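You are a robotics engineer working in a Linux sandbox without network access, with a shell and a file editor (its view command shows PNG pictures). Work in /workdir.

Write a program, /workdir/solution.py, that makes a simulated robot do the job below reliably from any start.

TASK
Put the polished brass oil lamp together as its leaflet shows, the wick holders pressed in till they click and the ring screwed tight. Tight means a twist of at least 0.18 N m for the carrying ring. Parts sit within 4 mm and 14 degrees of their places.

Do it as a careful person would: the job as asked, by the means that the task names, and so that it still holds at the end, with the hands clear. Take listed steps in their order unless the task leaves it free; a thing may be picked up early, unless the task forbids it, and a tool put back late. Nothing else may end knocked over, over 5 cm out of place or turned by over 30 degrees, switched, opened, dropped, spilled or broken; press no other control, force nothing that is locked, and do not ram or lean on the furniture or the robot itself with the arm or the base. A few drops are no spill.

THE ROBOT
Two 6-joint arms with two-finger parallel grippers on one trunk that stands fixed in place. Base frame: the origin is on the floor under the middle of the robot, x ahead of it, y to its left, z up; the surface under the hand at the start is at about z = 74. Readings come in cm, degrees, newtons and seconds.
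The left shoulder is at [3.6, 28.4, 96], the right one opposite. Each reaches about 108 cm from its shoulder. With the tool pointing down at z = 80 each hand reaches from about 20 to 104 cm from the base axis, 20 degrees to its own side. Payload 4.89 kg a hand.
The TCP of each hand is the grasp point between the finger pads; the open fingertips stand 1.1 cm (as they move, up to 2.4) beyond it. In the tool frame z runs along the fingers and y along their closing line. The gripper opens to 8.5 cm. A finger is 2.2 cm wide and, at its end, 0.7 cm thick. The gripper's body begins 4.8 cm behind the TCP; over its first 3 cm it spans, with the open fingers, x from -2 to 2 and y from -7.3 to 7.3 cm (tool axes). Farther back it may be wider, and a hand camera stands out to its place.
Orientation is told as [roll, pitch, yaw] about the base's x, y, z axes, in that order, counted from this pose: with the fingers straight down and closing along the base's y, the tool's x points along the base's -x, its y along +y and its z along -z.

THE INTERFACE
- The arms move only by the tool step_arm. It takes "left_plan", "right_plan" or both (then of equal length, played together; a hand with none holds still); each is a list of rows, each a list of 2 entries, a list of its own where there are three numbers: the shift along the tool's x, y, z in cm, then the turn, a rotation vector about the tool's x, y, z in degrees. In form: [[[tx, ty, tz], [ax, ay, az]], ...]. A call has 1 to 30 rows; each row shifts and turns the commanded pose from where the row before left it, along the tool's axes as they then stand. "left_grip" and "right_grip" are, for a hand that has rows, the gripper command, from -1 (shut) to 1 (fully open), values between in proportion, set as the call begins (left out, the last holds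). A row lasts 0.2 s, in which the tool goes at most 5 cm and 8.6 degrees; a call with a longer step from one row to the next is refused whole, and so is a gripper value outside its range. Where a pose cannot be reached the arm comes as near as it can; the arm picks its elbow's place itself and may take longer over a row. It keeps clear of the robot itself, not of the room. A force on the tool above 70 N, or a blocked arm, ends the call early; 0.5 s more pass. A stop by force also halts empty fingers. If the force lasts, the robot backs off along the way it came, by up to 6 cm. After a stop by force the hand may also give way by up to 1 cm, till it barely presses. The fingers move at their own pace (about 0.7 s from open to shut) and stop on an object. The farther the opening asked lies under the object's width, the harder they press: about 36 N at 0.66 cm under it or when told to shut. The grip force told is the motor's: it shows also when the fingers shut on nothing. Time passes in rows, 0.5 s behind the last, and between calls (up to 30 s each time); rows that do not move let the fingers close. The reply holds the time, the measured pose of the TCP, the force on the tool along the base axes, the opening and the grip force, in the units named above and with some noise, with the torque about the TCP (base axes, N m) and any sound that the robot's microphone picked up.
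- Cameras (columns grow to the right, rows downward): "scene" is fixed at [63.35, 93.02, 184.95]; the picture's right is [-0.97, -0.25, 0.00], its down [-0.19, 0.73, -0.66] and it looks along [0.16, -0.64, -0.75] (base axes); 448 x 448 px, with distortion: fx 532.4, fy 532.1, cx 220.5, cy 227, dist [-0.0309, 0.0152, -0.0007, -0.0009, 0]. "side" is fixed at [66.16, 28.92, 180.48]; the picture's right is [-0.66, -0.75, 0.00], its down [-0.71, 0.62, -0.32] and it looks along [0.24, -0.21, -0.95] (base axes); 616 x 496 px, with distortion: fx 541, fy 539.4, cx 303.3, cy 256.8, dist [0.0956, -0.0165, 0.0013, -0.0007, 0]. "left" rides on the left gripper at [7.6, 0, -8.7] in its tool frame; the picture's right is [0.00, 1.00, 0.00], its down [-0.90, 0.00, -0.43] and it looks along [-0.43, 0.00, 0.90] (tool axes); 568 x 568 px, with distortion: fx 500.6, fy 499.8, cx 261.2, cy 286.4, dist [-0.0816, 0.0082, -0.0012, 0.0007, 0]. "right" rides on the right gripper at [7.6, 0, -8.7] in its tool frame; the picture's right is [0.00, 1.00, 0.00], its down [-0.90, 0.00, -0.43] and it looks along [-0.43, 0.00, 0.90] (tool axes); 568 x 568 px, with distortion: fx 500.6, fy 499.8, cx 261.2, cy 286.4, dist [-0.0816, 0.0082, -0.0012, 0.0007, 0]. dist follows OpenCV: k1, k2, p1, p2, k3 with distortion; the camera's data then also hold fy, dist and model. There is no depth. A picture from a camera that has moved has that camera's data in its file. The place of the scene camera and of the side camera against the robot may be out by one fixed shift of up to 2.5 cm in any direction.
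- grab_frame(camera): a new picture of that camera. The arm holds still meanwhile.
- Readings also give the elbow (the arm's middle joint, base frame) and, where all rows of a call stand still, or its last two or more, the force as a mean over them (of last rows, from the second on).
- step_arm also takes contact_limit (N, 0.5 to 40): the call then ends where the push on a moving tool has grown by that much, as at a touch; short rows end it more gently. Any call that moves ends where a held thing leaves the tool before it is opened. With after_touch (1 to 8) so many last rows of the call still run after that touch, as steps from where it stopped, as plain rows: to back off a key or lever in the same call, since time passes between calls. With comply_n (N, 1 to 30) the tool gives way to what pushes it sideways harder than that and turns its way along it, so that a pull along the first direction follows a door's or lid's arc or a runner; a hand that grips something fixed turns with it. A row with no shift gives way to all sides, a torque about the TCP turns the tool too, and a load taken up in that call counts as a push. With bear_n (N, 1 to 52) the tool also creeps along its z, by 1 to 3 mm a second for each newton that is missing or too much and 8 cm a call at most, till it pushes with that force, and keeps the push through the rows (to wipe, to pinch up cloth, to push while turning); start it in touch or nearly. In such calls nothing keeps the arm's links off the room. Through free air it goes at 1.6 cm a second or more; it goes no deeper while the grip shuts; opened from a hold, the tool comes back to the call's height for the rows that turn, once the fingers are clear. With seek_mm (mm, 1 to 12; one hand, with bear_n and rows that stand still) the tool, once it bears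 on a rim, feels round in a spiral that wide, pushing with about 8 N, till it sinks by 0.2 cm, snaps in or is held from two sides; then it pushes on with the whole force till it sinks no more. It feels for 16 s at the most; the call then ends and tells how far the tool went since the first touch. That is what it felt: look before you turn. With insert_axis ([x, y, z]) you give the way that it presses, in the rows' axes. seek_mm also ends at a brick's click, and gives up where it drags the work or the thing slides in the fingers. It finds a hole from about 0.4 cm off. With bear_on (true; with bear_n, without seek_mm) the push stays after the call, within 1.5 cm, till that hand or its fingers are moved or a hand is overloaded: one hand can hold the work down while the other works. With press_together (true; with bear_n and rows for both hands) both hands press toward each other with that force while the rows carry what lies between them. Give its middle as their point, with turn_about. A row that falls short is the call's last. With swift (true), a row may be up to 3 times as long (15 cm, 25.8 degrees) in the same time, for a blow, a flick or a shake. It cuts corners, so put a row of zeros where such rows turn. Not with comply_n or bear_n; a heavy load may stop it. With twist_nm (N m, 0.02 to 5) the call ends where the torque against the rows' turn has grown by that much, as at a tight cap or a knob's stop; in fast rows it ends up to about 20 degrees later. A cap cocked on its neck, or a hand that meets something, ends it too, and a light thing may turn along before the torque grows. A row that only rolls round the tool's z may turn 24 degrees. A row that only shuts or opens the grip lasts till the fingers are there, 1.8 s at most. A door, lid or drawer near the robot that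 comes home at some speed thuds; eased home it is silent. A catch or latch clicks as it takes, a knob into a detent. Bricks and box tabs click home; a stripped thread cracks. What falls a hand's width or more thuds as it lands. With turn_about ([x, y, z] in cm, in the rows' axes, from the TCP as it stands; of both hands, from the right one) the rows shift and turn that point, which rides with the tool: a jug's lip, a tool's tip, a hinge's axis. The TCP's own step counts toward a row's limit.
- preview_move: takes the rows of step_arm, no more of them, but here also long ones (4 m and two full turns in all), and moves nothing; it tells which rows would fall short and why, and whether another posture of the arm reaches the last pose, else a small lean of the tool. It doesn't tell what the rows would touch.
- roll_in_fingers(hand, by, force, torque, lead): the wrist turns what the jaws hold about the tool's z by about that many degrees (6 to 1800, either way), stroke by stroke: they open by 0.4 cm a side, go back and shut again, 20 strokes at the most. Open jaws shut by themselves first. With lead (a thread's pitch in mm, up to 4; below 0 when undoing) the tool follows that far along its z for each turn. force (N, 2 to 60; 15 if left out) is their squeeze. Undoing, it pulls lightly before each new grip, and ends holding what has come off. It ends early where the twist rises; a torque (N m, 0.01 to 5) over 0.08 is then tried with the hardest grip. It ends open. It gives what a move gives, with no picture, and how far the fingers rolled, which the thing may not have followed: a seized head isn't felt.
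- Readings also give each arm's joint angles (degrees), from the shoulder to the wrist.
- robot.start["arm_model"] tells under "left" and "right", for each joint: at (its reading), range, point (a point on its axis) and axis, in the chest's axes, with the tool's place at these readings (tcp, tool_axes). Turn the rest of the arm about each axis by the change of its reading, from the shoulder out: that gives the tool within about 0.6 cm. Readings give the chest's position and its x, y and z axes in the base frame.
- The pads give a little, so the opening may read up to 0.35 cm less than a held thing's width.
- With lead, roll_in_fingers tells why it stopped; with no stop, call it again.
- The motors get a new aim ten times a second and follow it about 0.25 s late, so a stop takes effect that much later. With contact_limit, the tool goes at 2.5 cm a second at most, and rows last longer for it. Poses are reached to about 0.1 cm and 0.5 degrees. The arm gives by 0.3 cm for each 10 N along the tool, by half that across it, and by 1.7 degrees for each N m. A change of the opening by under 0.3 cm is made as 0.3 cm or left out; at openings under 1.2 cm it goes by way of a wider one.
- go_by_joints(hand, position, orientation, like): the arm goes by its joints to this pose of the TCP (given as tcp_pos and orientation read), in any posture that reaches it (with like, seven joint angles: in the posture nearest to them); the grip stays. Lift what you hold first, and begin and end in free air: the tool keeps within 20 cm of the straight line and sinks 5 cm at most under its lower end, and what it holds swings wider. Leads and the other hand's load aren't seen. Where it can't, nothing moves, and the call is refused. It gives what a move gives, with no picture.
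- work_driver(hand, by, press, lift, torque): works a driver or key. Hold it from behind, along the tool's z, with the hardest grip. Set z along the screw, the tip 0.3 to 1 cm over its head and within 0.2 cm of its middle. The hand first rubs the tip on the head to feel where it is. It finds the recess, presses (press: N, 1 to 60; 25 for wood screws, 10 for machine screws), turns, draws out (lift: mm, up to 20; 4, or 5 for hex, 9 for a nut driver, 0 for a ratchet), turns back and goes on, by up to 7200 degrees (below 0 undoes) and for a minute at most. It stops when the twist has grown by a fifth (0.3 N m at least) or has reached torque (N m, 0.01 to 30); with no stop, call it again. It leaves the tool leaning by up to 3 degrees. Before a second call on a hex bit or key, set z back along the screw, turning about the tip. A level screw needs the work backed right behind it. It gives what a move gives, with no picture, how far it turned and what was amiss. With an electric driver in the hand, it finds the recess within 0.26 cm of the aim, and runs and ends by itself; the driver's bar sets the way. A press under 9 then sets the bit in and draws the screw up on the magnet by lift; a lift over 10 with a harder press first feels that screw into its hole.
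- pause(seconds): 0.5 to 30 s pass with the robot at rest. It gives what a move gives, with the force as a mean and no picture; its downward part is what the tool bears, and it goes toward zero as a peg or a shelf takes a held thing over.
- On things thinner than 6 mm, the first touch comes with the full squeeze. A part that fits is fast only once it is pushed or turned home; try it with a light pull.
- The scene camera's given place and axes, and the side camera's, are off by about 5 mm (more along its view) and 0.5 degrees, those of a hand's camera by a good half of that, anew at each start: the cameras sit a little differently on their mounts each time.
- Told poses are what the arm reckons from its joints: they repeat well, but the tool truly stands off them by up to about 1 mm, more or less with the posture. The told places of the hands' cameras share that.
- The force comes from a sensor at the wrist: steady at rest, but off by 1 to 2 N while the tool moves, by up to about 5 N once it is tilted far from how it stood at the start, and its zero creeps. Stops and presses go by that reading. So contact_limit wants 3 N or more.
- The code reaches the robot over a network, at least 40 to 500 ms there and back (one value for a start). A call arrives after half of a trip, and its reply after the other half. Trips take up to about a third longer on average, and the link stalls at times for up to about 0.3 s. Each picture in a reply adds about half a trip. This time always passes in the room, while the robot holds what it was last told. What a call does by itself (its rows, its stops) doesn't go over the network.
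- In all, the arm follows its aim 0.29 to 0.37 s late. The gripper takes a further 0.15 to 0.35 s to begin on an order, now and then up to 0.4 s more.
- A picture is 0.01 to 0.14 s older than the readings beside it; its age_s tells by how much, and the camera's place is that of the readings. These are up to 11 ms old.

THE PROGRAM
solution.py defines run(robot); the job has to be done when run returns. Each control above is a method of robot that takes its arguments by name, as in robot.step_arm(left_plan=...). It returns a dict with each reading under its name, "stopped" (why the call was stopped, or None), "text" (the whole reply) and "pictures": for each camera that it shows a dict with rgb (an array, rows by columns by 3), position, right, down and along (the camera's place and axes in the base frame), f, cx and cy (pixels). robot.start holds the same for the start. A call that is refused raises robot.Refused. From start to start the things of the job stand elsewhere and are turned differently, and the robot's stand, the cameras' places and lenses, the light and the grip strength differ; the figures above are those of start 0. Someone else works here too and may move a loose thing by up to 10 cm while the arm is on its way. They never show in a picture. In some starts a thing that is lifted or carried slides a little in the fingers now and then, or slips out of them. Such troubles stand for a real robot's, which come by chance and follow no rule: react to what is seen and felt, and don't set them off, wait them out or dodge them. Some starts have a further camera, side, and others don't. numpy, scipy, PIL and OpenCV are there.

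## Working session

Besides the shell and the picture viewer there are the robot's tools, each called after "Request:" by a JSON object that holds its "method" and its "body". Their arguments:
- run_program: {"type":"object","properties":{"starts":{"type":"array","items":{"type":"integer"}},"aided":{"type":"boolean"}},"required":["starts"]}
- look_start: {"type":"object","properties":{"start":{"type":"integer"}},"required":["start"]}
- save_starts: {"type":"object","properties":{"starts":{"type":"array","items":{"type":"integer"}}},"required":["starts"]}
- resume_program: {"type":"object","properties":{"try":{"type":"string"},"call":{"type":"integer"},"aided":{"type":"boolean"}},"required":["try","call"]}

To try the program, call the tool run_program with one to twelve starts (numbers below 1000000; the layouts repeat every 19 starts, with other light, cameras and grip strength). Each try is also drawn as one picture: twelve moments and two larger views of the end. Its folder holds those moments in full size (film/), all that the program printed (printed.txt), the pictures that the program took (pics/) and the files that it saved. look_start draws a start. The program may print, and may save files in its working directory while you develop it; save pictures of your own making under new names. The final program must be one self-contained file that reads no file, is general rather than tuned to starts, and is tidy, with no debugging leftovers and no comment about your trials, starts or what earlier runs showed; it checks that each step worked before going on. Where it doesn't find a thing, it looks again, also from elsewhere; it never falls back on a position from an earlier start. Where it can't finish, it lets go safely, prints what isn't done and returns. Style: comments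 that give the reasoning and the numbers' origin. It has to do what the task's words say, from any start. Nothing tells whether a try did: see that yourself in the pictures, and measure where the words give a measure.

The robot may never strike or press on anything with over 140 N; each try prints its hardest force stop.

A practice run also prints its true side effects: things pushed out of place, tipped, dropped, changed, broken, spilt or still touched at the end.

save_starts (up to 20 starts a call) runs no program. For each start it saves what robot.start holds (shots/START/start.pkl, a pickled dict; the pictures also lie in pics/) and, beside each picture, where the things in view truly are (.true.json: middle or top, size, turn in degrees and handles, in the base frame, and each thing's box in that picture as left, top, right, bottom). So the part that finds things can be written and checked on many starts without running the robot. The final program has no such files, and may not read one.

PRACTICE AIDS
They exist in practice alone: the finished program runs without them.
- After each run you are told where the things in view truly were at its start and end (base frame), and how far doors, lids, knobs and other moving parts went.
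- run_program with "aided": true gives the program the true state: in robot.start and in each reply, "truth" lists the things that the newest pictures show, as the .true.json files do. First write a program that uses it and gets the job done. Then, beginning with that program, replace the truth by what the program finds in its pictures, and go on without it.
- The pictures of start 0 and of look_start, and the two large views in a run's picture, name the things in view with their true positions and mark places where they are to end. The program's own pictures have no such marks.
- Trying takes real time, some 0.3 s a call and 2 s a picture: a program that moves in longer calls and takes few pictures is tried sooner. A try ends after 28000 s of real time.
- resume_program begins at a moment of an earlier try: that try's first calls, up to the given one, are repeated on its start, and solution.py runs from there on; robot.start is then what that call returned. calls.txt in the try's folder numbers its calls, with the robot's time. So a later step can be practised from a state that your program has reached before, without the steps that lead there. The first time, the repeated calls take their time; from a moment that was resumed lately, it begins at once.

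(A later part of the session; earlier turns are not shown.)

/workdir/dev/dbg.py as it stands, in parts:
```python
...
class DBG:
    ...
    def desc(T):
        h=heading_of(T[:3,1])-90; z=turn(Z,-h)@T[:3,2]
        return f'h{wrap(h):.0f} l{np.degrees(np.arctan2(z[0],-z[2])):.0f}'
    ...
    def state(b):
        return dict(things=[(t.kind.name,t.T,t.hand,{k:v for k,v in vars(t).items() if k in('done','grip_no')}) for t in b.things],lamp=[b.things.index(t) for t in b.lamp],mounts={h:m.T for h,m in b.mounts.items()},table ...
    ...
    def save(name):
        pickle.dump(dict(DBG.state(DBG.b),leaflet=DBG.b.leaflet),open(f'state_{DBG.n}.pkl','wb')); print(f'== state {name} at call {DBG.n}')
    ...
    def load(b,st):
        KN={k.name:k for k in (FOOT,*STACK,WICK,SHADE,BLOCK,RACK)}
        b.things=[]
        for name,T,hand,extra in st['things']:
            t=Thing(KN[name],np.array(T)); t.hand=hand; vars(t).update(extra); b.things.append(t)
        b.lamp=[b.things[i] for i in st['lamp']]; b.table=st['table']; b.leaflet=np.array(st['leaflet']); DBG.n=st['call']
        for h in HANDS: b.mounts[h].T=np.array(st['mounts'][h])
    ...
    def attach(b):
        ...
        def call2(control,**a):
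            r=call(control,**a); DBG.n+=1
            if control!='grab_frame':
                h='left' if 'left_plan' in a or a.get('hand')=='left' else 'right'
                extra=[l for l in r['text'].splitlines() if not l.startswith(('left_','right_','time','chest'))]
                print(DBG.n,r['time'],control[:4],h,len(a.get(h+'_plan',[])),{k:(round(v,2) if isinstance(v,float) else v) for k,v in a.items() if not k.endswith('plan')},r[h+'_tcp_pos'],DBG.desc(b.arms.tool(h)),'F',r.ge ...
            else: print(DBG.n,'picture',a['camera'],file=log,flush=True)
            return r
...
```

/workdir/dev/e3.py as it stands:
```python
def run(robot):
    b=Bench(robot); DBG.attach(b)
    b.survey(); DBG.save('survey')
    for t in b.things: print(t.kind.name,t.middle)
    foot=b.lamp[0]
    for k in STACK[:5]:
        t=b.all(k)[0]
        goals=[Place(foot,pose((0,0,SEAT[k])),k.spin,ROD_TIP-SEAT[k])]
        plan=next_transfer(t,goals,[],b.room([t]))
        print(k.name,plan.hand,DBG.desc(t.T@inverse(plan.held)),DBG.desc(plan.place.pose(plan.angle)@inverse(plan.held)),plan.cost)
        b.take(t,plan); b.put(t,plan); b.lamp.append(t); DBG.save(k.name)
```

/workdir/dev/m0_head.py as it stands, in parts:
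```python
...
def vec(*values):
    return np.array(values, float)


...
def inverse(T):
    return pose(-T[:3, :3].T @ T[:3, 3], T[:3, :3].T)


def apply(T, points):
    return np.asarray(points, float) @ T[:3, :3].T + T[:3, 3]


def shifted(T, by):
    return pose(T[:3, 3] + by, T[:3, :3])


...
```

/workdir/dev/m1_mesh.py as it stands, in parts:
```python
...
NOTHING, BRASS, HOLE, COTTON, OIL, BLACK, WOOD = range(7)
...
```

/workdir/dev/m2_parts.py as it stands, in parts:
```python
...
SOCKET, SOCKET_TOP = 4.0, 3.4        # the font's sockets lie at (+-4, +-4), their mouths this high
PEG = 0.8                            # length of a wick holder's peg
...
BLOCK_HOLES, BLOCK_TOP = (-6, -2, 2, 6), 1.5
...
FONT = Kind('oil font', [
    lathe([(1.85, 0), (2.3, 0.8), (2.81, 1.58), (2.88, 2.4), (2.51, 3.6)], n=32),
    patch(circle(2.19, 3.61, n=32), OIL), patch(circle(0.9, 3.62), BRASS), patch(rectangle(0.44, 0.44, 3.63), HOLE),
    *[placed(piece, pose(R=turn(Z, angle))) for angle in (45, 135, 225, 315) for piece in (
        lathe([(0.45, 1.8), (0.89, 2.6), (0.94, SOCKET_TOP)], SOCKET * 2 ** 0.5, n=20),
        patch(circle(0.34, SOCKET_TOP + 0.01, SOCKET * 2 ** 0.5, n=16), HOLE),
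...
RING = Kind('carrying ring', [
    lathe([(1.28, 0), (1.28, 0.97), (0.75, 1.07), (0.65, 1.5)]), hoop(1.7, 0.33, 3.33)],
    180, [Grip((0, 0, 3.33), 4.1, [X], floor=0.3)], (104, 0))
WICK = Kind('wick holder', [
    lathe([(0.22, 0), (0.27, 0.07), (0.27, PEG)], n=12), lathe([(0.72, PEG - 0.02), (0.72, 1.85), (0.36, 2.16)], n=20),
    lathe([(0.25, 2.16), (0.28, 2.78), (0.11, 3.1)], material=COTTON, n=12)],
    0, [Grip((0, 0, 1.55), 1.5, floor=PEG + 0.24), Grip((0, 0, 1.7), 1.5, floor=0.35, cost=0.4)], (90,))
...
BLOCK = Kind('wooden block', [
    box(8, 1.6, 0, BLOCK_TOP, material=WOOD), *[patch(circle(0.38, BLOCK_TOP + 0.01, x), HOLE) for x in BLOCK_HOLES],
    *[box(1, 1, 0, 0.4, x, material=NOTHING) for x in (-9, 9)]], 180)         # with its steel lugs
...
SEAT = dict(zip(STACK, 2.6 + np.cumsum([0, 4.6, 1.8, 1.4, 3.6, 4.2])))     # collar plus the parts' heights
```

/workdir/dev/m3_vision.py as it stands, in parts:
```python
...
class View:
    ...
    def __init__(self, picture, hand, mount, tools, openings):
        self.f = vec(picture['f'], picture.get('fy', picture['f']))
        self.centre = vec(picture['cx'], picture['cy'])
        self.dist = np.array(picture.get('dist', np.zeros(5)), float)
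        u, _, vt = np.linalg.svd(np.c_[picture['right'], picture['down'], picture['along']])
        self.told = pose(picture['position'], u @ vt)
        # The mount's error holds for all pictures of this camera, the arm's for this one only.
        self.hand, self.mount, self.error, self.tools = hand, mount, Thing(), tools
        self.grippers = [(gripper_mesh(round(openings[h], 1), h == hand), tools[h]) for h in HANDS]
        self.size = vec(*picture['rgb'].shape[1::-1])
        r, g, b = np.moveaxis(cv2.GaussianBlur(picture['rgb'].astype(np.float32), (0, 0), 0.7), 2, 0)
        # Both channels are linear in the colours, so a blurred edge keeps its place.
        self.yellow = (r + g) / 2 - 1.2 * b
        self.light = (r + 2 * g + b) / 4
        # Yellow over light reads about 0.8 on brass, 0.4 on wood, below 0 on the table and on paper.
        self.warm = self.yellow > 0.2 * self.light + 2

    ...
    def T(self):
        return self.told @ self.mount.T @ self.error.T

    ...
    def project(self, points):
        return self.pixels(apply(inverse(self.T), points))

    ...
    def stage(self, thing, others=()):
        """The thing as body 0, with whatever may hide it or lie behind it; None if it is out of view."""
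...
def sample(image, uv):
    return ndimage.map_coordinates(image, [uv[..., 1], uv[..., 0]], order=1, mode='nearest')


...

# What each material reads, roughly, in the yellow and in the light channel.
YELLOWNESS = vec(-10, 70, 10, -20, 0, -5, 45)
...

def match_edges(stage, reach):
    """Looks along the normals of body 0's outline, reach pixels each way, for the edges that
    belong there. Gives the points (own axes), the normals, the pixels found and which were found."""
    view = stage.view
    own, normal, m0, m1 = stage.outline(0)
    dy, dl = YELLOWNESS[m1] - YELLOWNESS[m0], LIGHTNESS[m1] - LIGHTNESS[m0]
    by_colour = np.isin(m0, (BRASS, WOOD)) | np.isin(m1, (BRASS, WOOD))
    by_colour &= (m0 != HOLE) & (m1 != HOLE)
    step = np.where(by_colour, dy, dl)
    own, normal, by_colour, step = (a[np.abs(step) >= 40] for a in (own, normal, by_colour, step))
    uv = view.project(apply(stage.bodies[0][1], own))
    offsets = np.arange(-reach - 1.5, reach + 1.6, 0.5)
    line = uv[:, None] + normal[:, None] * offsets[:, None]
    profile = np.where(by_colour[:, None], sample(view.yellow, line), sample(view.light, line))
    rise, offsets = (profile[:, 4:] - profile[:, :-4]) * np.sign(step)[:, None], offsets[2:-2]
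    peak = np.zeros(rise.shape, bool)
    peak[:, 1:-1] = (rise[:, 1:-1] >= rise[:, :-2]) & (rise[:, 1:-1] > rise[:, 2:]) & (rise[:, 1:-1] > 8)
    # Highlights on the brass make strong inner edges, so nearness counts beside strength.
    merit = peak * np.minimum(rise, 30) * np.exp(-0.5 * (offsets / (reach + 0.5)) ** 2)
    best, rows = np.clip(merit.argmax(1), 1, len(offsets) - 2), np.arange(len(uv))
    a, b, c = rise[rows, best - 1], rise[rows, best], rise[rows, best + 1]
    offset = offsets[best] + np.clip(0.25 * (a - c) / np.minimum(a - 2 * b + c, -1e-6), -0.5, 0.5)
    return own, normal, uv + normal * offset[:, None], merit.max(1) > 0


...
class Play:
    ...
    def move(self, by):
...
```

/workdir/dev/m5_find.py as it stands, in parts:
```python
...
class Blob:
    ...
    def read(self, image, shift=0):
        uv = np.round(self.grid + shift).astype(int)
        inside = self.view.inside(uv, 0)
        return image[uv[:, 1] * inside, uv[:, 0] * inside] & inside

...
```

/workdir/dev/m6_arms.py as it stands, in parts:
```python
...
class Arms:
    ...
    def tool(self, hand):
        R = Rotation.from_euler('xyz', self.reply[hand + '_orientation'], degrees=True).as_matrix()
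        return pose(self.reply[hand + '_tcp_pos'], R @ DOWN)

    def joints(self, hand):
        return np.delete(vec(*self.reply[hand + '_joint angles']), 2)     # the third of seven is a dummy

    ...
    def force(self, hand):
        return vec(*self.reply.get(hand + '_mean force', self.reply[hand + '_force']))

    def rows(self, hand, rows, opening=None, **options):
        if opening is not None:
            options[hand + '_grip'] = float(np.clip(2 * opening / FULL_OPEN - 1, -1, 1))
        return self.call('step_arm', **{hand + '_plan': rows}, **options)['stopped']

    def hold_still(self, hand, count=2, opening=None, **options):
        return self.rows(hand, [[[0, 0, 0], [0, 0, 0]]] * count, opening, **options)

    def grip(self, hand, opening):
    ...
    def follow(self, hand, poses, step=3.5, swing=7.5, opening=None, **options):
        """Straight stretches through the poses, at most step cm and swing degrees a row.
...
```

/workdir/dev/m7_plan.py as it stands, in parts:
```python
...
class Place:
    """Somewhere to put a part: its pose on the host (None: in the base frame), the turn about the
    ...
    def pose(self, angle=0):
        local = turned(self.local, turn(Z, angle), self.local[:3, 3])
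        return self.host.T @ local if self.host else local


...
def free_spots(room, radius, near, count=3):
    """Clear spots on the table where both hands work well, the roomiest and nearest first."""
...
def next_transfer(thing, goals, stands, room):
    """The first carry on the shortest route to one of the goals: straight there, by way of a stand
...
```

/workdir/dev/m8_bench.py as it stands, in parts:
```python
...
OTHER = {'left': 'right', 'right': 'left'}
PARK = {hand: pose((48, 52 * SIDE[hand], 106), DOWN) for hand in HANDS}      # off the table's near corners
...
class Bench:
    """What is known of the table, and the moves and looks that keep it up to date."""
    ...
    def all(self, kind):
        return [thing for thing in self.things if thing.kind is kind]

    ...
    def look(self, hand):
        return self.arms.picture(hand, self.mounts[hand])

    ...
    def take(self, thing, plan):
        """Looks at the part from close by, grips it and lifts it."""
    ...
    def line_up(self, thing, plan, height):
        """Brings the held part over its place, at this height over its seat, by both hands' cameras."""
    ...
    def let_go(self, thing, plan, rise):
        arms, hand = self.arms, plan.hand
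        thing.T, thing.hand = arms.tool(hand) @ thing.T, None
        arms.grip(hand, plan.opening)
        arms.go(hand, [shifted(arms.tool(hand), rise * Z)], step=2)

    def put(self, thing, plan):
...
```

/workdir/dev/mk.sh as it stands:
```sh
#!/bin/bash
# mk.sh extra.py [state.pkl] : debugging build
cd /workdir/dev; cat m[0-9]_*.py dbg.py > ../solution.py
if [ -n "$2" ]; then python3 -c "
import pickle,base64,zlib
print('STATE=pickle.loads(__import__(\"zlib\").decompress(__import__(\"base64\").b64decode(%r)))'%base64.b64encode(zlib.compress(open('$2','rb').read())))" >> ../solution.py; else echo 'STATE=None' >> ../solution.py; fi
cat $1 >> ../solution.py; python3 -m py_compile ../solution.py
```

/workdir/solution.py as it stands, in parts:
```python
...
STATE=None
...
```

View /workdir/runs/008_start1/film.png

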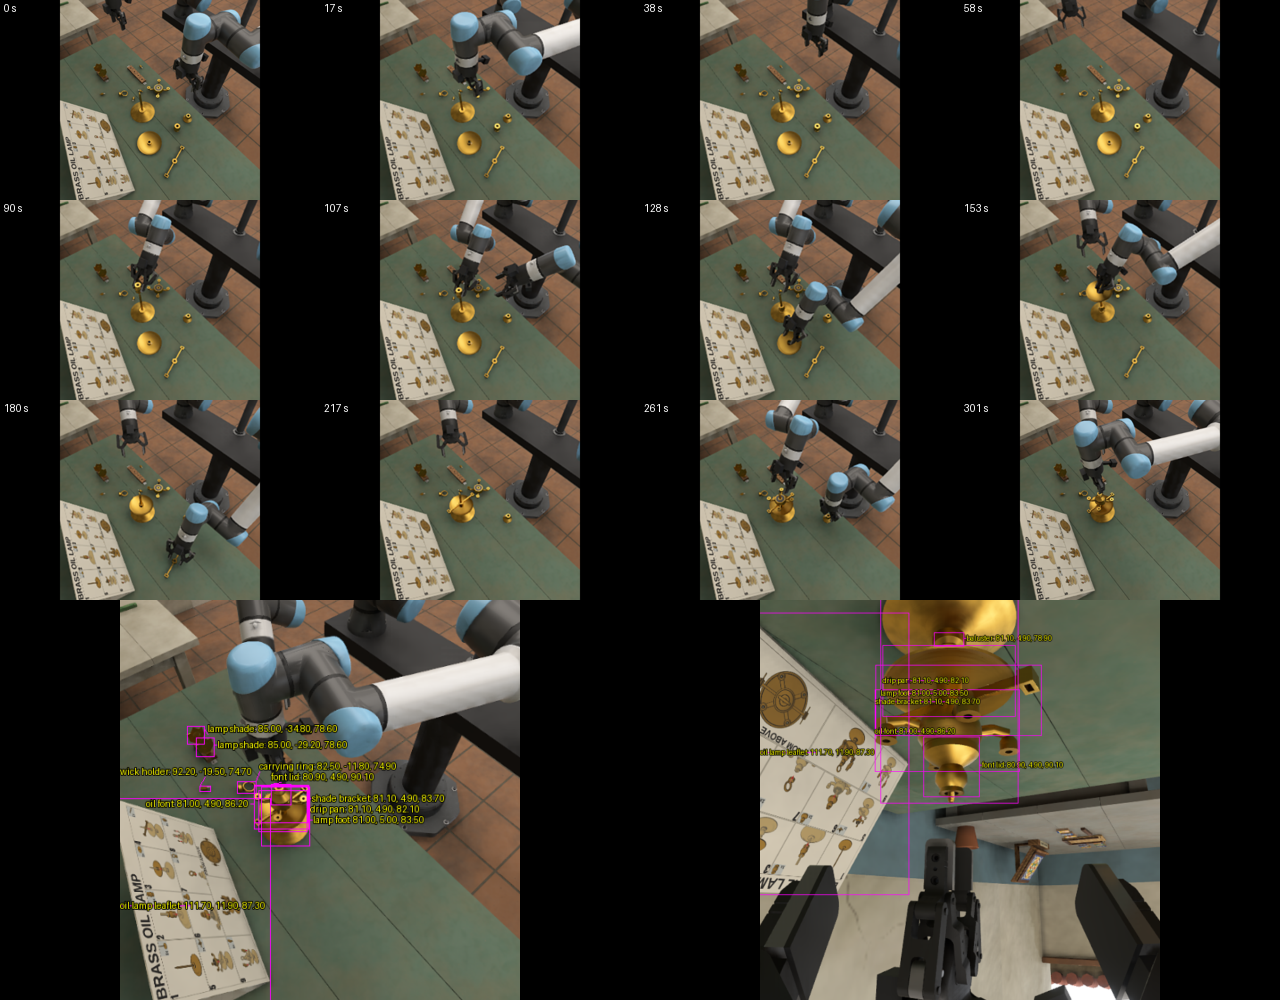

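```bash
cd /workdir/dev
python3 - <<'E'
s=open('m3_vision.py').read()
s=s.replace('''        # Both channels are linear in the colours, so a blurred edge keeps its place.
        self.yellow = (r + g) / 2 - 1.2 * b
        self.light = (r + 2 * g + b) / 4
''','''        # The channels are linear in the colours, so a blurred edge keeps its place.
        self.yellow, self.light, self.gold = (r + g) / 2 - 1.2 * b, (r + 2 * g + b) / 4, 0.7 * g - 1.1 * b
''')
a=s.index('# What each material reads'); b=s.index('def match_edges')
s=s[:a]+'''# What each material reads, roughly, in the yellow, the light and the gold channel.
READINGS = vec((-10, 70, 10, -20, 0, -5, 45), (85, 85, 20, 170, 60, 30, 105), (-25, 35, 5, -65, -10, -10, -10))


'''+s[b:]
a=s.index("    dy, dl = YELLOWNESS"); b=s.index("    uv = view.project(apply(stage.bodies[0][1], own))")
s=s[:a]+'''
    def beside(material):
        return (m0 == material) | (m1 == material)

    channel = np.select([beside(HOLE), beside(BRASS) & beside(WOOD), beside(BRASS) | beside(WOOD)], [1, 2, 0], 1)
    step = READINGS[channel, m1] - READINGS[channel, m0]
    own, normal, channel, step = (a[np.abs(step) >= 40] for a in (own, normal, channel, step))
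'''+s[b:]
s=s.replace("profile = np.where(by_colour[:, None], sample(view.yellow, line), sample(view.light, line))","profile = np.choose(channel[:, None], [sample(image, line) for image in (view.yellow, view.light, view.gold)])")
open('m3_vision.py','w').write(s)
s=open('dbg.py').read()
s=s.replace("not l.startswith(('left_','right_','time','chest'))","not l.startswith(('left_','right_','time','chest','stopped','left joints','right joints'))").replace("r['stopped'] or ''","(r['stopped'] or '')[:110]")
open('dbg.py','w').write(s)
E
cat > e4.py <<'E'
def run(robot):
    b=Bench(robot); DBG.attach(b); DBG.load(b,STATE); arms=b.arms
    foot=b.lamp[0]; t=b.all(RING)[0]
    def plan_for(t,goals,stands):
        room=b.room([t])
        plan=next_transfer(t,goals,stands(room),room)
        print(t.kind.name,plan.hand,DBG.desc(t.T@inverse(plan.held)),DBG.desc(plan.place.pose(plan.angle)@inverse(plan.held)),plan.cost,plan.place.pose()[:3,3])
        return plan
    goals=[Place(foot,pose((0,0,SEAT[RING])),0,0.8,1)]
    for _ in range(4):
        plan=plan_for(t,goals,lambda room:[Place(None,pose(p),0) for p in free_spots(room,3,t.middle)])
        b.take(t,plan)
        if plan.place in goals: break
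        b.put(t,plan); DBG.save('stood')
    h=plan.hand
    b.line_up(t,plan,1.4); DBG.save('lined')
    seat=plan.place.pose(plan.angle)@inverse(t.T)
    st=arms.follow(h,[shifted(seat,-.3*Z)],step=.08,contact_limit=4)
    print('touch',st,(arms.tool(h)-seat)[:3,3],arms.force(h),arms.joints(h))
    b.look(OTHER[h]); b.move(OTHER[h],PARK[OTHER[h]])
    tight=False
    for stroke in range(10):
        tot=0
        while arms.joints(h)[5]<125 and tot<180 and abs(arms.joints(h)[5])<160:
            st=arms.rows(h,[[[0,0,0],[0,0,6]]]*5+[[[0,0,0],[0,0,0]]]*2,twist_nm=.15,bear_n=3); tot+=30
            print('turn',tot,st,(arms.tool(h)-seat)[:3,3],arms.force(h),arms.reply[h+'_moment'],arms.joints(h)[5])
            if st: tight=True; break
        if tight: break
        arms.grip(h,6); arms.rows(h,[[[0,0,0],[0,0,-15]]]*12); print('regrip',arms.grip(h,0))
    for _ in range(3): arms.hold_still(h,3); print(arms.reply[h+'_moment'])
    DBG.save('turned')
E
./mk.sh e4.py ../runs/008_start1/state_140.pkl
```

```text
(no output)
```

Request:
{"method": "resume_program", "body": {"try": "008_start1", "call": 140}}

```text
start 1: the program ran to its end; ended at 591 s after 137 calls; force stops 0; side effects: wj lamp ring is still touched; picture: runs/009_start1/film.png
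truly, at the start (base frame, cm): baluster middle [73.5, 24.7, 76.3], turned -8.0 degrees; drip pan middle [89.0, 21.4, 74.9], turned 1.0 degrees; shade bracket middle [85.4, 36.3, 74.7], turned -161.0 degrees; oil font middle [65.3, -0.4, 75.8], turned 92.0 degrees; font lid middle [65.0, 23.9, 76.1], turned -167.0 degrees; lamp shade middle [85.0, -29.2, 78.6], turned -90.0 degrees; lamp shade middle [85.0, -34.8, 78.6], turned -90.0 degrees; wick holder middle [80.1, -5.0, 74.7], turned 43.0 degrees; wick holder middle [62.0, -22.2, 74.7], turned 87.0 degrees; wick holder middle [73.7, -7.0, 74.7], turned -65.0 degrees; wick holder middle [92.2, -19.5, 74.7], turned 153.0 degrees; carrying ring middle [82.5, -11.8, 74.9], turned -108.0 degrees; lamp foot middle [81.0, 5.0, 83.5], turned -90.0 degrees
truly, at the end (base frame, cm): baluster middle [81.2, 4.9, 78.9], turned -20.0 degrees; drip pan middle [81.1, 4.9, 82.1], turned -13.0 degrees; shade bracket middle [81.1, 4.9, 83.7], turned -178.0 degrees; oil font middle [81.1, 4.9, 86.2], turned 92.0 degrees; font lid middle [81.0, 4.9, 90.1], turned -178.0 degrees; lamp shade middle [85.0, -29.2, 78.6], turned -90.0 degrees; lamp shade middle [85.0, -34.8, 78.6], turned -90.0 degrees; wick holder middle [80.1, -5.0, 74.7], turned 43.0 degrees; wick holder middle [62.0, -22.2, 74.7], turned 87.0 degrees; wick holder middle [73.7, -7.0, 74.7], turned -65.0 degrees; wick holder middle [92.2, -19.5, 74.7], turned 153.0 degrees; carrying ring middle [81.1, 4.9, 95.0], turned -98.0 degrees; lamp foot middle [81.1, 4.9, 83.5], turned -90.0 degrees; oil lamp leaflet middle [111.7, 11.9, 87.3], turned -104.0 degrees
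4
regrip 3.91
turn 30 None [0.03 0.1  0.15] [2.34 1.19 3.47] [0.13, 0.08, 0.03] -25.7
turn 60 None [0.03 0.05 0.16] [1.69 1.62 2.89] [0.25, -0.12, 0.05] -55.9
turn 90 None [0.01 0.02 0.15] [0.47 0.24 3.06] [0.05, 0.04, 0.04] -85.8
turn 120 None [-0.02 -0.02  0.12] [ 0.45 -0.14  2.9 ] [0.09, 0.02, 0.05] -116.0
turn 150 None [-0.05 -0.02  0.11] [ 0.41 -1.57  3.34] [0.25, 0.02, 0.03] -146.0
turn 180 None [-0.09 -0.02  0.13] [-2.06  0.38  2.46] [0.13, 0.16, 0.03] -175.2
regrip 3.91
turn 30 None [-0.05 -0.02  0.08] [-1.41 -1.19  2.78] [0.1, 0.04, 0.03] -26.0
turn 60 None [-0.08  0.01  0.07] [-2.76 -1.8   3.45] [0.27, -0.16, 0.04] -55.7
turn 90 None [-0.09  0.04  0.06] [-3.71  1.44  3.34] [0.16, 0.01, 0.05] -85.7
turn 120 None [-0.09  0.09  0.03] [-2.58  1.84  2.49] [0.07, 0.06, 0.03] -115.9
turn 150 None [-0.08  0.13  0.02] [-1.36  1.02  3.53] [0.32, 0.26, 0.03] -146.0
turn 180 None [-0.04  0.14  0.01] [-0.54  1.91  3.18] [0.53, 0.09, 0.02] -175.5
regrip 3.91
turn 30 None [ 0.04  0.09 -0.04] [2.68 1.51 3.27] [0.08, 0.12, 0.03] -25.9
turn 60 None [ 0.04  0.06 -0.04] [2.38 1.57 3.28] [0.06, 0.12, 0.03] -55.6
turn 90 None [ 0.03  0.02 -0.05] [ 0.92 -0.05  3.43] [0.14, 0.16, 0.04] -85.6
turn 120 None [-0.01 -0.03 -0.07] [0.56 0.31 3.13] [0.04, 0.09, 0.03] -115.8
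turn 150 None [-0.04 -0.03 -0.08] [-0.27 -1.82  1.86] [0.2, -0.03, 0.04] -145.7
turn 180 None [-0.08 -0.01 -0.1 ] [-3.    0.4   3.09] [0.13, 0.14, 0.03] -175.2
regrip 3.91
turn 30 None [-0.08  0.01 -0.14] [-2.03 -1.77  3.37] [0.07, 0.04, 0.03] -25.8
turn 60 None [-0.09  0.04 -0.15] [-4.39  1.57  3.04] [0.21, -0.16, 0.03] -55.7
turn 90 None [-0.09  0.05 -0.18] [-3.87  1.68  2.23] [0.15, -0.09, 0.03] -85.7
turn 120 None [-0.07  0.08 -0.19] [-2.98  2.05  3.24] [0.01, 0.09, 0.03] -115.8
turn 150 None [-0.04  0.1  -0.19] [-1.31  0.58  3.41] [0.29, 0.24, 0.03] -145.7
turn 180 None [-0.02  0.11 -0.16] [-0.14  2.18  3.25] [0.46, 0.04, 0.03] -175.4
regrip 3.91
turn 30 None [ 0.04  0.1  -0.25] [2.49 1.83 2.57] [0.02, 0.08, 0.02] -25.8
turn 60 None [ 0.04  0.03 -0.24] [2.61 1.38 2.42] [0.11, 0.16, 0.03] -55.7
turn 90 None [ 0.04 -0.01 -0.25] [ 0.57 -0.12  3.56] [0.07, 0.05, 0.03] -86.0
turn 120 None [ 0.02 -0.02 -0.27] [ 0.15 -0.64  3.14] [0.08, 0.05, 0.03] -116.0
turn 150 None [-0.02 -0.03 -0.28] [ 1.88 -1.52  3.06] [0.26, 0.21, 0.04] -145.9
turn 180 None [-0.06  0.   -0.29] [ 0.41 -1.13  3.02] [0.34, 0.0, 0.03] -175.1
regrip 3.89
[0.07, 0.11, -0.01]
[0.09, 0.1, -0.03]
[0.04, 0.09, -0.02]
== state turned at call 277
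```

```bash
cd /workdir/runs/009_start1; cut -c1-250 printed.txt | head -62; grep -n -i "sound\|click" log.txt | head; sed -n '60,75p' log.txt | cut -c1-420
```

```text
carrying ring left h-18 l40 h30 l-64 1.2778640162636008 [68.   18.   74.04]
  seen carrying ring [-0.05  0.1   0.  ] 0.96 269
  down None [-0.07  0.02  0.05]
  width 3.91 4.1 [ 0.33  1.77 -1.23]
  held [-0.07  0.04  0.03] [-0.96  0.16  1.04] (0.7665369649805448, 257)
  lined [ 0.06 -0.05 -0.06] [ 0.96  0.3  -1.26] [array([-0.2,  0.5,  0.6, -1.4,  0.1,  1.8])] [array([  0.92, 261.  ])]
  settled [0.04 0.   0.02]
  lower stopped in row 8 (left hand): the force on the tool changed by as much as was asked; the commanded pose now lies on the row's line, as far along as the tool got [0.01 0.06 0.02] [-1.8 -1.9  5.5]
== state stood at call 157
carrying ring left h30 l0 h-13 l0 0.5165724522745735 [81.07  4.97 92.24]
  seen carrying ring [-0.01  0.01  0.  ] 0.95 198
  down None [ 0.05  0.03 -0.04]
  width 3.91 4.1 [ 0.14 -0.66  0.59]
  held [-0.09 -0.01 -0.01] [-0.07  0.24  0.22] (0.8920863309352518, 278)
  lined [ 0.   -0.02  0.01] [ 0.11  0.35 -0.38] [array([-0.1,  0.5, -0. , -0. , -0.1,  0.1]), array([ 0.2,  1.1,  0.7, -0.2,  0.1,  0.3]), array([-0.2,  0.1,  0.2,  0.2,  0.4, -0.2])] [array([  0.82, 205.  ]), array([ 0.84, 58.  ]), array([ 0.95, 58.
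  settled [-0.    0.02  0.01]
== state lined at call 171
touch stopped in row 12 (left hand): the force on the tool changed by as much as was asked; the commanded pose now lies on the row's line, as far along as the tool got [-0.01 -0.01  0.55] [-1.3 -1.8  0.2] [17.  52.5 38.  89.9 89.8  3.9]
turn 30 None [-0.06 -0.02  0.54] [-2.5  -2.55  3.04] [0.1, 0.05, 0.02] -26.2
turn 60 None [-0.13 -0.02  0.54] [-4.73 -1.12  1.51] [0.05, 0.05, 0.05] -56.3
turn 90 None [-0.16  0.01  0.54] [-5.56  0.1   1.61] [0.02, 0.01, 0.04] -86.1
turn 120 None [-0.11  0.06  0.54] [-6.14  1.15  3.22] [0.1, 0.18, 0.04] -116.3
turn 150 None [-0.16  0.15  0.54] [-5.39  2.08  1.92] [0.32, 0.23, 0.05] -146.2
turn 180 None [-0.13  0.18  0.53] [-3.9  3.9  1.7] [0.21, 0.16, 0.05] -175.3
regrip 3.91
turn 30 None [0.05 0.07 0.47] [2.77 1.12 3.65] [0.09, 0.13, 0.03] -25.8
turn 60 None [0.02 0.   0.46] [ 0.37 -0.22  2.93] [0.08, 0.03, 0.03] -55.9
turn 90 None [-0.03 -0.04  0.44] [-0.69 -0.89  3.49] [0.04, 0.07, 0.04] -85.9
turn 120 None [-0.1  -0.04  0.44] [-1.87 -1.95  2.4 ] [0.05, 0.02, 0.02] -115.8
turn 150 None [-0.16 -0.02  0.43] [-3.61 -1.12  3.8 ] [0.32, 0.23, 0.04] -145.9
turn 180 None [-0.19  0.03  0.42] [-5.16  2.36  2.76] [0.24, 0.13, 0.05] -175.2
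regrip 3.91
turn 30 None [-0.07  0.    0.39] [-1.29 -2.09  3.2 ] [0.18, 0.04, 0.04] -25.7
turn 60 None [-0.09  0.    0.38] [-4.17 -0.42  3.43] [0.06, 0.02, 0.04] -56.0
turn 90 None [-0.13  0.03  0.37] [-3.59 -0.94  3.04] [0.25, 0.2, 0.05] -86.1
turn 120 None [-0.16  0.08  0.36] [-5.94  1.28  3.93] [0.18, 0.22, 0.05] -115.6
turn 150 None [-0.14  0.13  0.35] [-4.85  2.69  3.27] [0.28, 0.21, 0.06] -145.6
turn 180 None [-0.09  0.16  0.35] [-3.88  3.8   2.95] [0.41, 0.03, 0.03] -175.3
regrip 3.91
turn 30 None [0.07 0.07 0.3 ] [2.75 1.07 2.52] [0.12, 0.15, 0.01] -25.5
turn 60 None [0.05 0.02 0.29] [ 0.6  -0.16  3.2 ] [0.12, 0.04, 0.02] -55.6
turn 90 None [-0.02 -0.02  0.31] [-0.09 -0.57  2.88] [0.15, 0.06, 0.03] -85.9
turn 120 None [-0.07 -0.03  0.31] [-1.86 -2.08  3.11] [0.12, 0.02, 0.04] -115.9
turn 150 None [-0.11 -0.01  0.28] [-2.63 -0.51  3.34] [0.23, 0.28, 0.04] -145.9
turn 180 None [-0.14  0.03  0.26] [-3.51  1.6   3.2 ] [0.25, 0.14, 0.04] -175.4
regrip 3.91
turn 30 None [-0.09  0.01  0.24] [-1.04 -1.4   2.92] [0.05, 0.11, 0.02] -25.8
turn 60 None [-0.11  0.03  0.24] [-4.8  -0.29  3.44] [0.14, 0.03, 0.05] -55.9
turn 90 None [-0.12  0.07  0.23] [-3.15  1.69  3.49] [0.07, 0.09, 0.03] -85.7
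turn 120 None [-0.09  0.08  0.21] [-2.52  1.63  2.67] [0.05, 0.08, 0.04] -115.8
turn 150 None [-0.07  0.12  0.2 ] [-1.55  0.96  3.07] [0.5, 0.12, 0.04] -145.9
turn 180 None [-0.04  0.12  0.19] [-3.15  4.05  3.41] [0.49, 0.03, 0.03] -175.4
regrip 3.91
turn 30 None [0.03 0.1  0.15] [2.34 1.19 3.47] [0.13, 0.08, 0.03] -25.7
turn 60 None [0.03 0.05 0.16] [1.69 1.62 2.89] [0.25, -0.12, 0.05] -55.9
turn 90 None [0.01 0.02 0.15] [0.47 0.24 3.06] [0.05, 0.04, 0.04] -85.8
turn 120 None [-0.02 -0.02  0.12] [ 0.45 -0.14  2.9 ] [0.09, 0.02, 0.05] -116.0
turn 150 None [-0.05 -0.02  0.11] [ 0.41 -1.57  3.34] [0.25, 0.02, 0.03] -146.0
turn 180 None [-0.09 -0.02  0.13] [-2.06  0.38  2.46] [0.13, 0.16, 0.03] -175.2
regrip 3.91
turn 30 None [-0.05 -0.02  0.08] [-1.41 -1.19  2.78] [0.1, 0.04, 0.03] -26.0
turn 60 None [-0.08  0.01  0.07] [-2.76 -1.8   3.45] [0.27, -0.16, 0.04] -55.7
# turn 120 None [-0.11  0.06  0.54] [-6.14  1.15  3.22] [0.1, 0.18, 0.04] -116.3
179 380.6 step left 7 {'twist_nm': 0.15, 'bear_n': 3} [80.95, 5.01, 97.22] h-163 l1 F [-5.39, 2.08, 1.92] [0.32, 0.23, 0.05] 3.91 47.9  
# turn 150 None [-0.16  0.15  0.54] [-5.39  2.08  1.92] [0.32, 0.23, 0.05] -146.2
180 382.4 step left 7 {'twist_nm': 0.15, 'bear_n': 3} [80.98, 5.04, 97.21] h168 l1 F [-3.9, 3.9, 1.7] [0.21, 0.16, 0.05] 3.91 48.0  ['left hand out of reach, approached as far as the arm can: row 5 (row 5: joint 6 at its end (1 is at the shoulder); short by 0.0 cm and 0.0 degrees)']
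# turn 180 None [-0.13  0.18  0.53] [-3.9  3.9  1.7] [0.21, 0.16, 0.05] -175.3
181 384.5 step left 1 {'left_grip': 0.41} [80.98, 5.05, 97.2] h167 l1 F [0.3, -0.52, 0.87] [0.05, 0.04, 0.02] 6.0 0.0  
182 387.7 step left 12 {} [81.13, 4.88, 97.15] h-13 l-0 F [0.3, -0.6, 0.3] [0.07, 0.05, 0.01] 6.0 0.1  
183 390.1 step left 1 {'left_grip': -1.0} [81.15, 5.0, 97.15] h-13 l-1 F [1.38, 1.14, 0.39] [0.1, 0.01, -0.01] 3.91 48.7  
184 391.1 step left 1 {} [81.15, 5.0, 97.15] h-13 l-1 F [1.83, 1.55, 0.32] [0.12, -0.01, -0.02] 3.91 48.6  
# regrip 3.91
185 393.3 step left 7 {'twist_nm': 0.15, 'bear_n': 3} [81.16, 4.93, 97.15] h-43 l-1 F [2.77, 1.12, 3.65] [0.09, 0.13, 0.03] 3.91 48.1  
# turn 30 None [0.05 0.07 0.47] [2.77 1.12 3.65] [0.09, 0.13, 0.03] -25.8
186 395.6 step left 7 {'twist_nm': 0.15, 'bear_n': 3} [81.13, 4.86, 97.14] h-73 l-0 F [0.37, -0.22, 2.93] [0.08, 0.03, 0.03] 3.91 48.5  
# turn 60 None [0.02 0.   0.46] [ 0.37 -0.22  2.93] [0.08, 0.03, 0.03] -55.9
187 397.8 step left 7 {'twist_nm': 0.15, 'bear_n': 3} [81.08, 4.82, 97.12] h-103 l0 F [-0.69, -0.89, 3.49] [0.04, 0.07, 0.04] 3.91 48.6  
# turn 90 None [-0.03 -0.04  0.44] [-0.69 -0.89  3.49] [0.04, 0.07, 0.04] -85.9
```

```bash
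cd /workdir/runs; for d in 007_* 008* 009*; do echo $d $(stat -c '%w' $d | cut -c12-19) $(ls -l --time-style=full-iso $d/pics | awk 'NR>1{print substr($7,1,8)}' | sort | sed -n '1p;$p') $(stat -c '%y' $d/film.png | cut -c12-19); done; ls -l --time-style=full-iso 009*/*.pkl 008*/*.pkl; nproc; uptime
```

```text
007_start0 03:22:07 00:00:00 00:00:00 00:00:00
007_start1 03:21:29 00:00:00 00:00:00 00:00:00
007_start10 03:21:47 00:00:00 00:00:00 00:00:00
007_start11 03:21:29 00:00:00 00:00:00 00:00:00
007_start2 03:22:08 00:00:00 00:00:00 00:00:00
007_start3 03:22:07 00:00:00 00:00:00 00:00:00
007_start4 03:21:44 00:00:00 00:00:00 00:00:00
007_start5 03:22:05 00:00:00 00:00:00 00:00:00
007_start6 03:21:27 00:00:00 00:00:00 00:00:00
007_start7 03:21:46 00:00:00 00:00:00 00:00:00
007_start8 03:21:28 00:00:00 00:00:00 00:00:00
007_start9 03:21:46 00:00:00 00:00:00 00:00:00
008_start1 03:42:20 00:00:00 00:00:00 00:00:00
009_start1 03:48:40 00:00:00 00:00:00 00:00:00
-rw-r--r-- 1 agent agent 33822 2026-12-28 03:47:02.929874108 +0000 008_start1/looks.pkl
-rw-r--r-- 1 agent agent 44398 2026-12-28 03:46:32.063321990 +0000 008_start1/state_119.pkl
-rw-r--r-- 1 agent agent 44400 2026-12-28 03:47:26.192013016 +0000 008_start1/state_140.pkl
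-rw-r--r-- 1 agent agent 44389 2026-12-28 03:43:17.389404139 +0000 008_start1/state_38.pkl
-rw-r--r-- 1 agent agent 44392 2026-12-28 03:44:12.442848956 +0000 008_start1/state_60.pkl
-rw-r--r-- 1 agent agent 44394 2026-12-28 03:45:06.577809317 +0000 008_start1/state_81.pkl
-rw-r--r-- 1 agent agent 44396 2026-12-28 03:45:43.090832613 +0000 008_start1/state_99.pkl
-rw-r--r-- 1 agent agent 10915 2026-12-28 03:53:53.767754422 +0000 009_start1/looks.pkl
-rw-r--r-- 1 agent agent 44434 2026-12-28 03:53:24.415679598 +0000 009_start1/state_157.pkl
-rw-r--r-- 1 agent agent 44435 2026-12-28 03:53:48.192525454 +0000 009_start1/state_171.pkl
-rw-r--r-- 1 agent agent 44436 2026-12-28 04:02:18.554539443 +0000 009_start1/state_277.pkl
2
 04:03:30 up  1:03,  0 users,  load average: 0.00, 0.02, 0.16
```

```bash
cd /workdir/dev
cat > e4.py <<'E'
def run(robot):
    b=Bench(robot); DBG.attach(b); DBG.load(b,STATE); arms=b.arms
    foot=b.lamp[0]; t=b.all(RING)[0]
    def plan_for(t,goals,stands):
        room=b.room([t]); t0=_t.process_time()
        plan=next_transfer(t,goals,stands(room),room)
        print(t.kind.name,plan.hand,DBG.desc(t.T@inverse(plan.held)),DBG.desc(plan.place.pose(plan.angle)@inverse(plan.held)),plan.cost,plan.place.pose()[:3,3],_t.process_time()-t0)
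        return plan
    font,block=b.all(FONT)[0],b.all(BLOCK)[0]
    goals=[Place(font,pose((x*SOCKET,y*SOCKET,SOCKET_TOP-PEG)),0,PEG,21) for x in(-1,1) for y in (-1,1)]
    for n,t in enumerate(b.all(WICK)[:3]):
        for _ in range(4):
            plan=plan_for(t,goals,lambda room:[Place(block,pose((x,0,BLOCK_TOP-PEG)),0,PEG,short=.7) for x in BLOCK_HOLES])
            b.take(t,plan); h=plan.hand
            if plan.place in goals: break
            if plan.place.host:
                b.line_up(t,plan,1.3)
                seat=plan.place.pose(plan.angle)@inverse(t.T)
                st=arms.follow(h,[seat],step=.08,contact_limit=4)
                print('touch',bool(st),(arms.tool(h)-seat)[:3,3],arms.force(h)); b.look(h); b.look(OTHER[h])
                b.let_go(t,plan,3); t.T=plan.place.pose(plan.angle)
            else: b.put(t,plan)
            DBG.save('stood')
        b.line_up(t,plan,1.3); DBG.save('lined')
        seat=plan.place.pose(plan.angle)@inverse(t.T)
        st=arms.follow(h,[shifted(seat,-.3*Z)],step=.08,contact_limit=4)
        print('touch',bool(st),(arms.tool(h)-seat)[:3,3],arms.force(h))
        if n==0:
            for _ in range(14):
                st=arms.rows(h,[[[0,0,.15],[0,0,0]]]); print('press',st,(arms.tool(h)-seat)[:3,3],arms.force(h),arms.sounds)
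                if arms.force(h)[2]>48 or arms.sounds: break
        elif n==1:
            st=arms.follow(h,[shifted(seat,-1.6*Z)],step=.15,contact_limit=38); print('press',st,(arms.tool(h)-seat)[:3,3],arms.force(h),arms.sounds)
        else:
            st=arms.hold_still(h,2,bear_n=45,seek_mm=2); print('seek',st,(arms.tool(h)-seat)[:3,3],arms.force(h),arms.reply['text'][-400:])
        arms.sounds=''
        b.look(OTHER[h])
        arms.rows(h,[[[0,0,-max(arms.force(h)[2]-2,0)*.03],[0,0,0]]]); print('eased',(arms.tool(h)-seat)[:3,3],arms.force(h))
        b.let_go(t,plan,3); t.T=plan.place.pose(plan.angle); goals.remove(plan.place); b.lamp.append(t); b.look(h); DBG.save('wick')
    t=b.all(RING)[0]
    goals=[Place(foot,pose((0,0,SEAT[RING])),0,0.8,1)]
    for _ in range(4):
        plan=plan_for(t,goals,lambda room:[Place(None,pose(p),0) for p in free_spots(room,3,t.middle)])
        b.take(t,plan)
        if plan.place in goals: break
        b.put(t,plan); DBG.save('stood')
    h=plan.hand
    b.line_up(t,plan,1.4); DBG.save('lined')
    seat=plan.place.pose(plan.angle)@inverse(t.T)
    st=arms.follow(h,[shifted(seat,-.3*Z)],step=.08,contact_limit=4)
    print('touch',bool(st),(arms.tool(h)-seat)[:3,3],arms.force(h),arms.joints(h))
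    b.move(OTHER[h],PARK[OTHER[h]])
    for stroke in range(16):
        amount=180 if stroke else arms.joints(h)[5]+120
        n=int(np.ceil(amount/12))
        st=arms.rows(h,[[[0,0,0],[0,0,amount/n]]]*n,twist_nm=.1,bear_n=3)
        print('turn',stroke,st,(arms.tool(h)-seat)[:3,3],arms.force(h),arms.reply[h+'_moment'],arms.joints(h)[5])
        if st: break
        arms.hold_still(h,1,5.6); arms.rows(h,[[[0,0,0],[0,0,-22.5]]]*8); arms.hold_still(h,1,0)
    for _ in range(12):
        arms.rows(h,[[[0,0,0],[0,0,2]]]*2+[[[0,0,0],[0,0,0]]]*2); print(arms.reply[h+'_moment'],arms.joints(h)[5],arms.sounds)
        if abs(arms.reply[h+'_moment'][2])>.9: break
E
./mk.sh e4.py ../runs/008_start1/state_140.pkl
```

```text
(no output)
```

Request:
{"method": "resume_program", "body": {"try": "008_start1", "call": 140}}

```text
start 1: the program crashed; ended at 472 s after 85 calls; force stops 0; side effects: wj wick2 is still touched; picture: runs/010_start1/film.png
truly, at the start (base frame, cm): baluster middle [73.5, 24.7, 76.3], turned -8.0 degrees; drip pan middle [89.0, 21.4, 74.9], turned 1.0 degrees; shade bracket middle [85.4, 36.3, 74.7], turned -161.0 degrees; oil font middle [65.3, -0.4, 75.8], turned 92.0 degrees; font lid middle [65.0, 23.9, 76.1], turned -167.0 degrees; lamp shade middle [85.0, -29.2, 78.6], turned -90.0 degrees; lamp shade middle [85.0, -34.8, 78.6], turned -90.0 degrees; wick holder middle [80.1, -5.0, 74.7], turned 43.0 degrees; wick holder middle [62.0, -22.2, 74.7], turned 87.0 degrees; wick holder middle [73.7, -7.0, 74.7], turned -65.0 degrees; wick holder middle [92.2, -19.5, 74.7], turned 153.0 degrees; carrying ring middle [82.5, -11.8, 74.9], turned -108.0 degrees; lamp foot middle [81.0, 5.0, 83.5], turned -90.0 degrees
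truly, at the end (base frame, cm): drip pan middle [81.1, 4.9, 82.1], turned -13.0 degrees; shade bracket middle [81.1, 4.9, 83.7], turned -179.0 degrees; oil font middle [81.1, 4.9, 86.2], turned 91.0 degrees; font lid middle [81.1, 4.9, 90.1], turned -179.0 degrees; lamp shade middle [85.0, -29.2, 78.6], turned -90.0 degrees; lamp shade middle [85.0, -34.8, 78.6], turned -90.0 degrees; wick holder middle [77.0, 8.8, 88.6], turned 158.0 degrees; wick holder middle [62.0, -22.2, 74.7], turned 87.0 degrees; wick holder middle [68.0, -25.0, 77.4], turned -58.0 degrees; wick holder middle [92.2, -19.5, 74.7], turned 153.0 degrees; carrying ring middle [82.5, -11.8, 74.9], turned -108.0 degrees; lamp foot middle [81.0, 4.9, 83.5], turned -90.0 degrees
] 6.020409635
  seen wick holder [-0.01 -0.02  0.  ] 0.94 67
  down None [0.02 0.04 0.04]
  width 1.49 1.5 [ 0.24 -0.28  0.86]
  held [ 0.05 -0.   -0.01] [-1.02 -0.01 -0.  ] (0.675, 80)
  lined [-0.01  0.03 -0.03] [-0.33 -1.32 -0.31] [array([-0.2, -0.4,  0.4,  0.1,  0.5,  0. ]), array([ 0.2,  0.8,  0.1, -0.2,  0.1,  0.3]), array([ 0.1,  0.1,  0.4,  0.6, -0.5, -0.2]), array([ 0. , -0.4,  0. ,  0. ,  0. , -0. ])] [array([ 0.87, 47.  ]), array([ 0.88, 72.  ]), array([ 1., 12.]), array([  0.8, 174. ])]
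  settled [-0.03  0.03  0.03]
== state lined at call 194
touch True [-0.06  0.05  0.04] [ 0.2 -0.1  2.2]
press None [-0.06  0.06  0.01] [-0.3  0.9  4.2] 
press None [-0.03  0.06 -0.01] [-2.2  2.1  6.8] 
press None [-0.01  0.08 -0.04] [-1.   1.   8.3] 
press None [ 0.02  0.1  -0.07] [-0.9  2.2  9.8] 
press None [ 0.    0.08 -0.09] [-0.7  3.5 13.3] 
press None [-0.04  0.17 -0.17] [-3.3  5.2 14.1] 
press None [-0.03  0.18 -0.18] [-3.2  5.6 15.9] 
press None [-0.02  0.2  -0.19] [-3.7  5.8 19.4] 
press None [-0.01  0.21 -0.2 ] [-4.   6.1 21.2] 
press None [ 0.    0.22 -0.21] [-4.7  6.  24.9] 
press None [ 0.    0.22 -0.22] [-4.2  7.4 26.9] 
press None [ 0.03  0.22 -0.22] [-5.2  7.  29.8] 
press None [ 0.05  0.18 -0.59] [-1.4  6.  24.6] 
press None [ 0.05  0.19 -0.6 ] [-2.3  6.3 28.8] 
eased [ 0.04  0.17 -0.58] [ 0.8  4.4 13.9]
== state wick at call 214
wick holder right h115 l20 h-60 l-70 2.441167336673724 [ 68.07 -25.03  74.67] 2.9759023669999998
  seen wick holder [-0.03 -0.08  0.  ] 0.97 76
  down None [-0.03 -0.    0.02]
  width 1.49 1.5 [0.55 0.72 1.3 ]
  held [-0.02  0.04  0.01] [-1.17  0.06 -0.01] (0.6477272727272727, 88)
Traceback (most recent call last):
  File "solution.py", line 1416, in run
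    b.line_up(t,plan,1.3)
    ~~~~~~~~~^^^^^^^^^^^^
  File "solution.py", line 1316, in line_up
    side = place.host and self.watch(place.pose()[:3, 3] + place.depth * Z, hand, height)
                          ~~~~~~~~~~^^^^^^^^^^^^^^^^^^^^^^^^^^^^^^^^^^^^^^^^^^^^^^^^^^^^^
  File "solution.py", line 1227, in watch
    arms.go(hand, poses, opening=FULL_OPEN)
    ~~~~~~~^^^^^^^^^^^^^^^^^^^^^^^^^^^^^^^^
  File "solution.py", line 928, in go
    raise Trouble(f'the {hand} hand fell short of its goal')
<run_path>.Trouble: the left hand fell short of its goal
```

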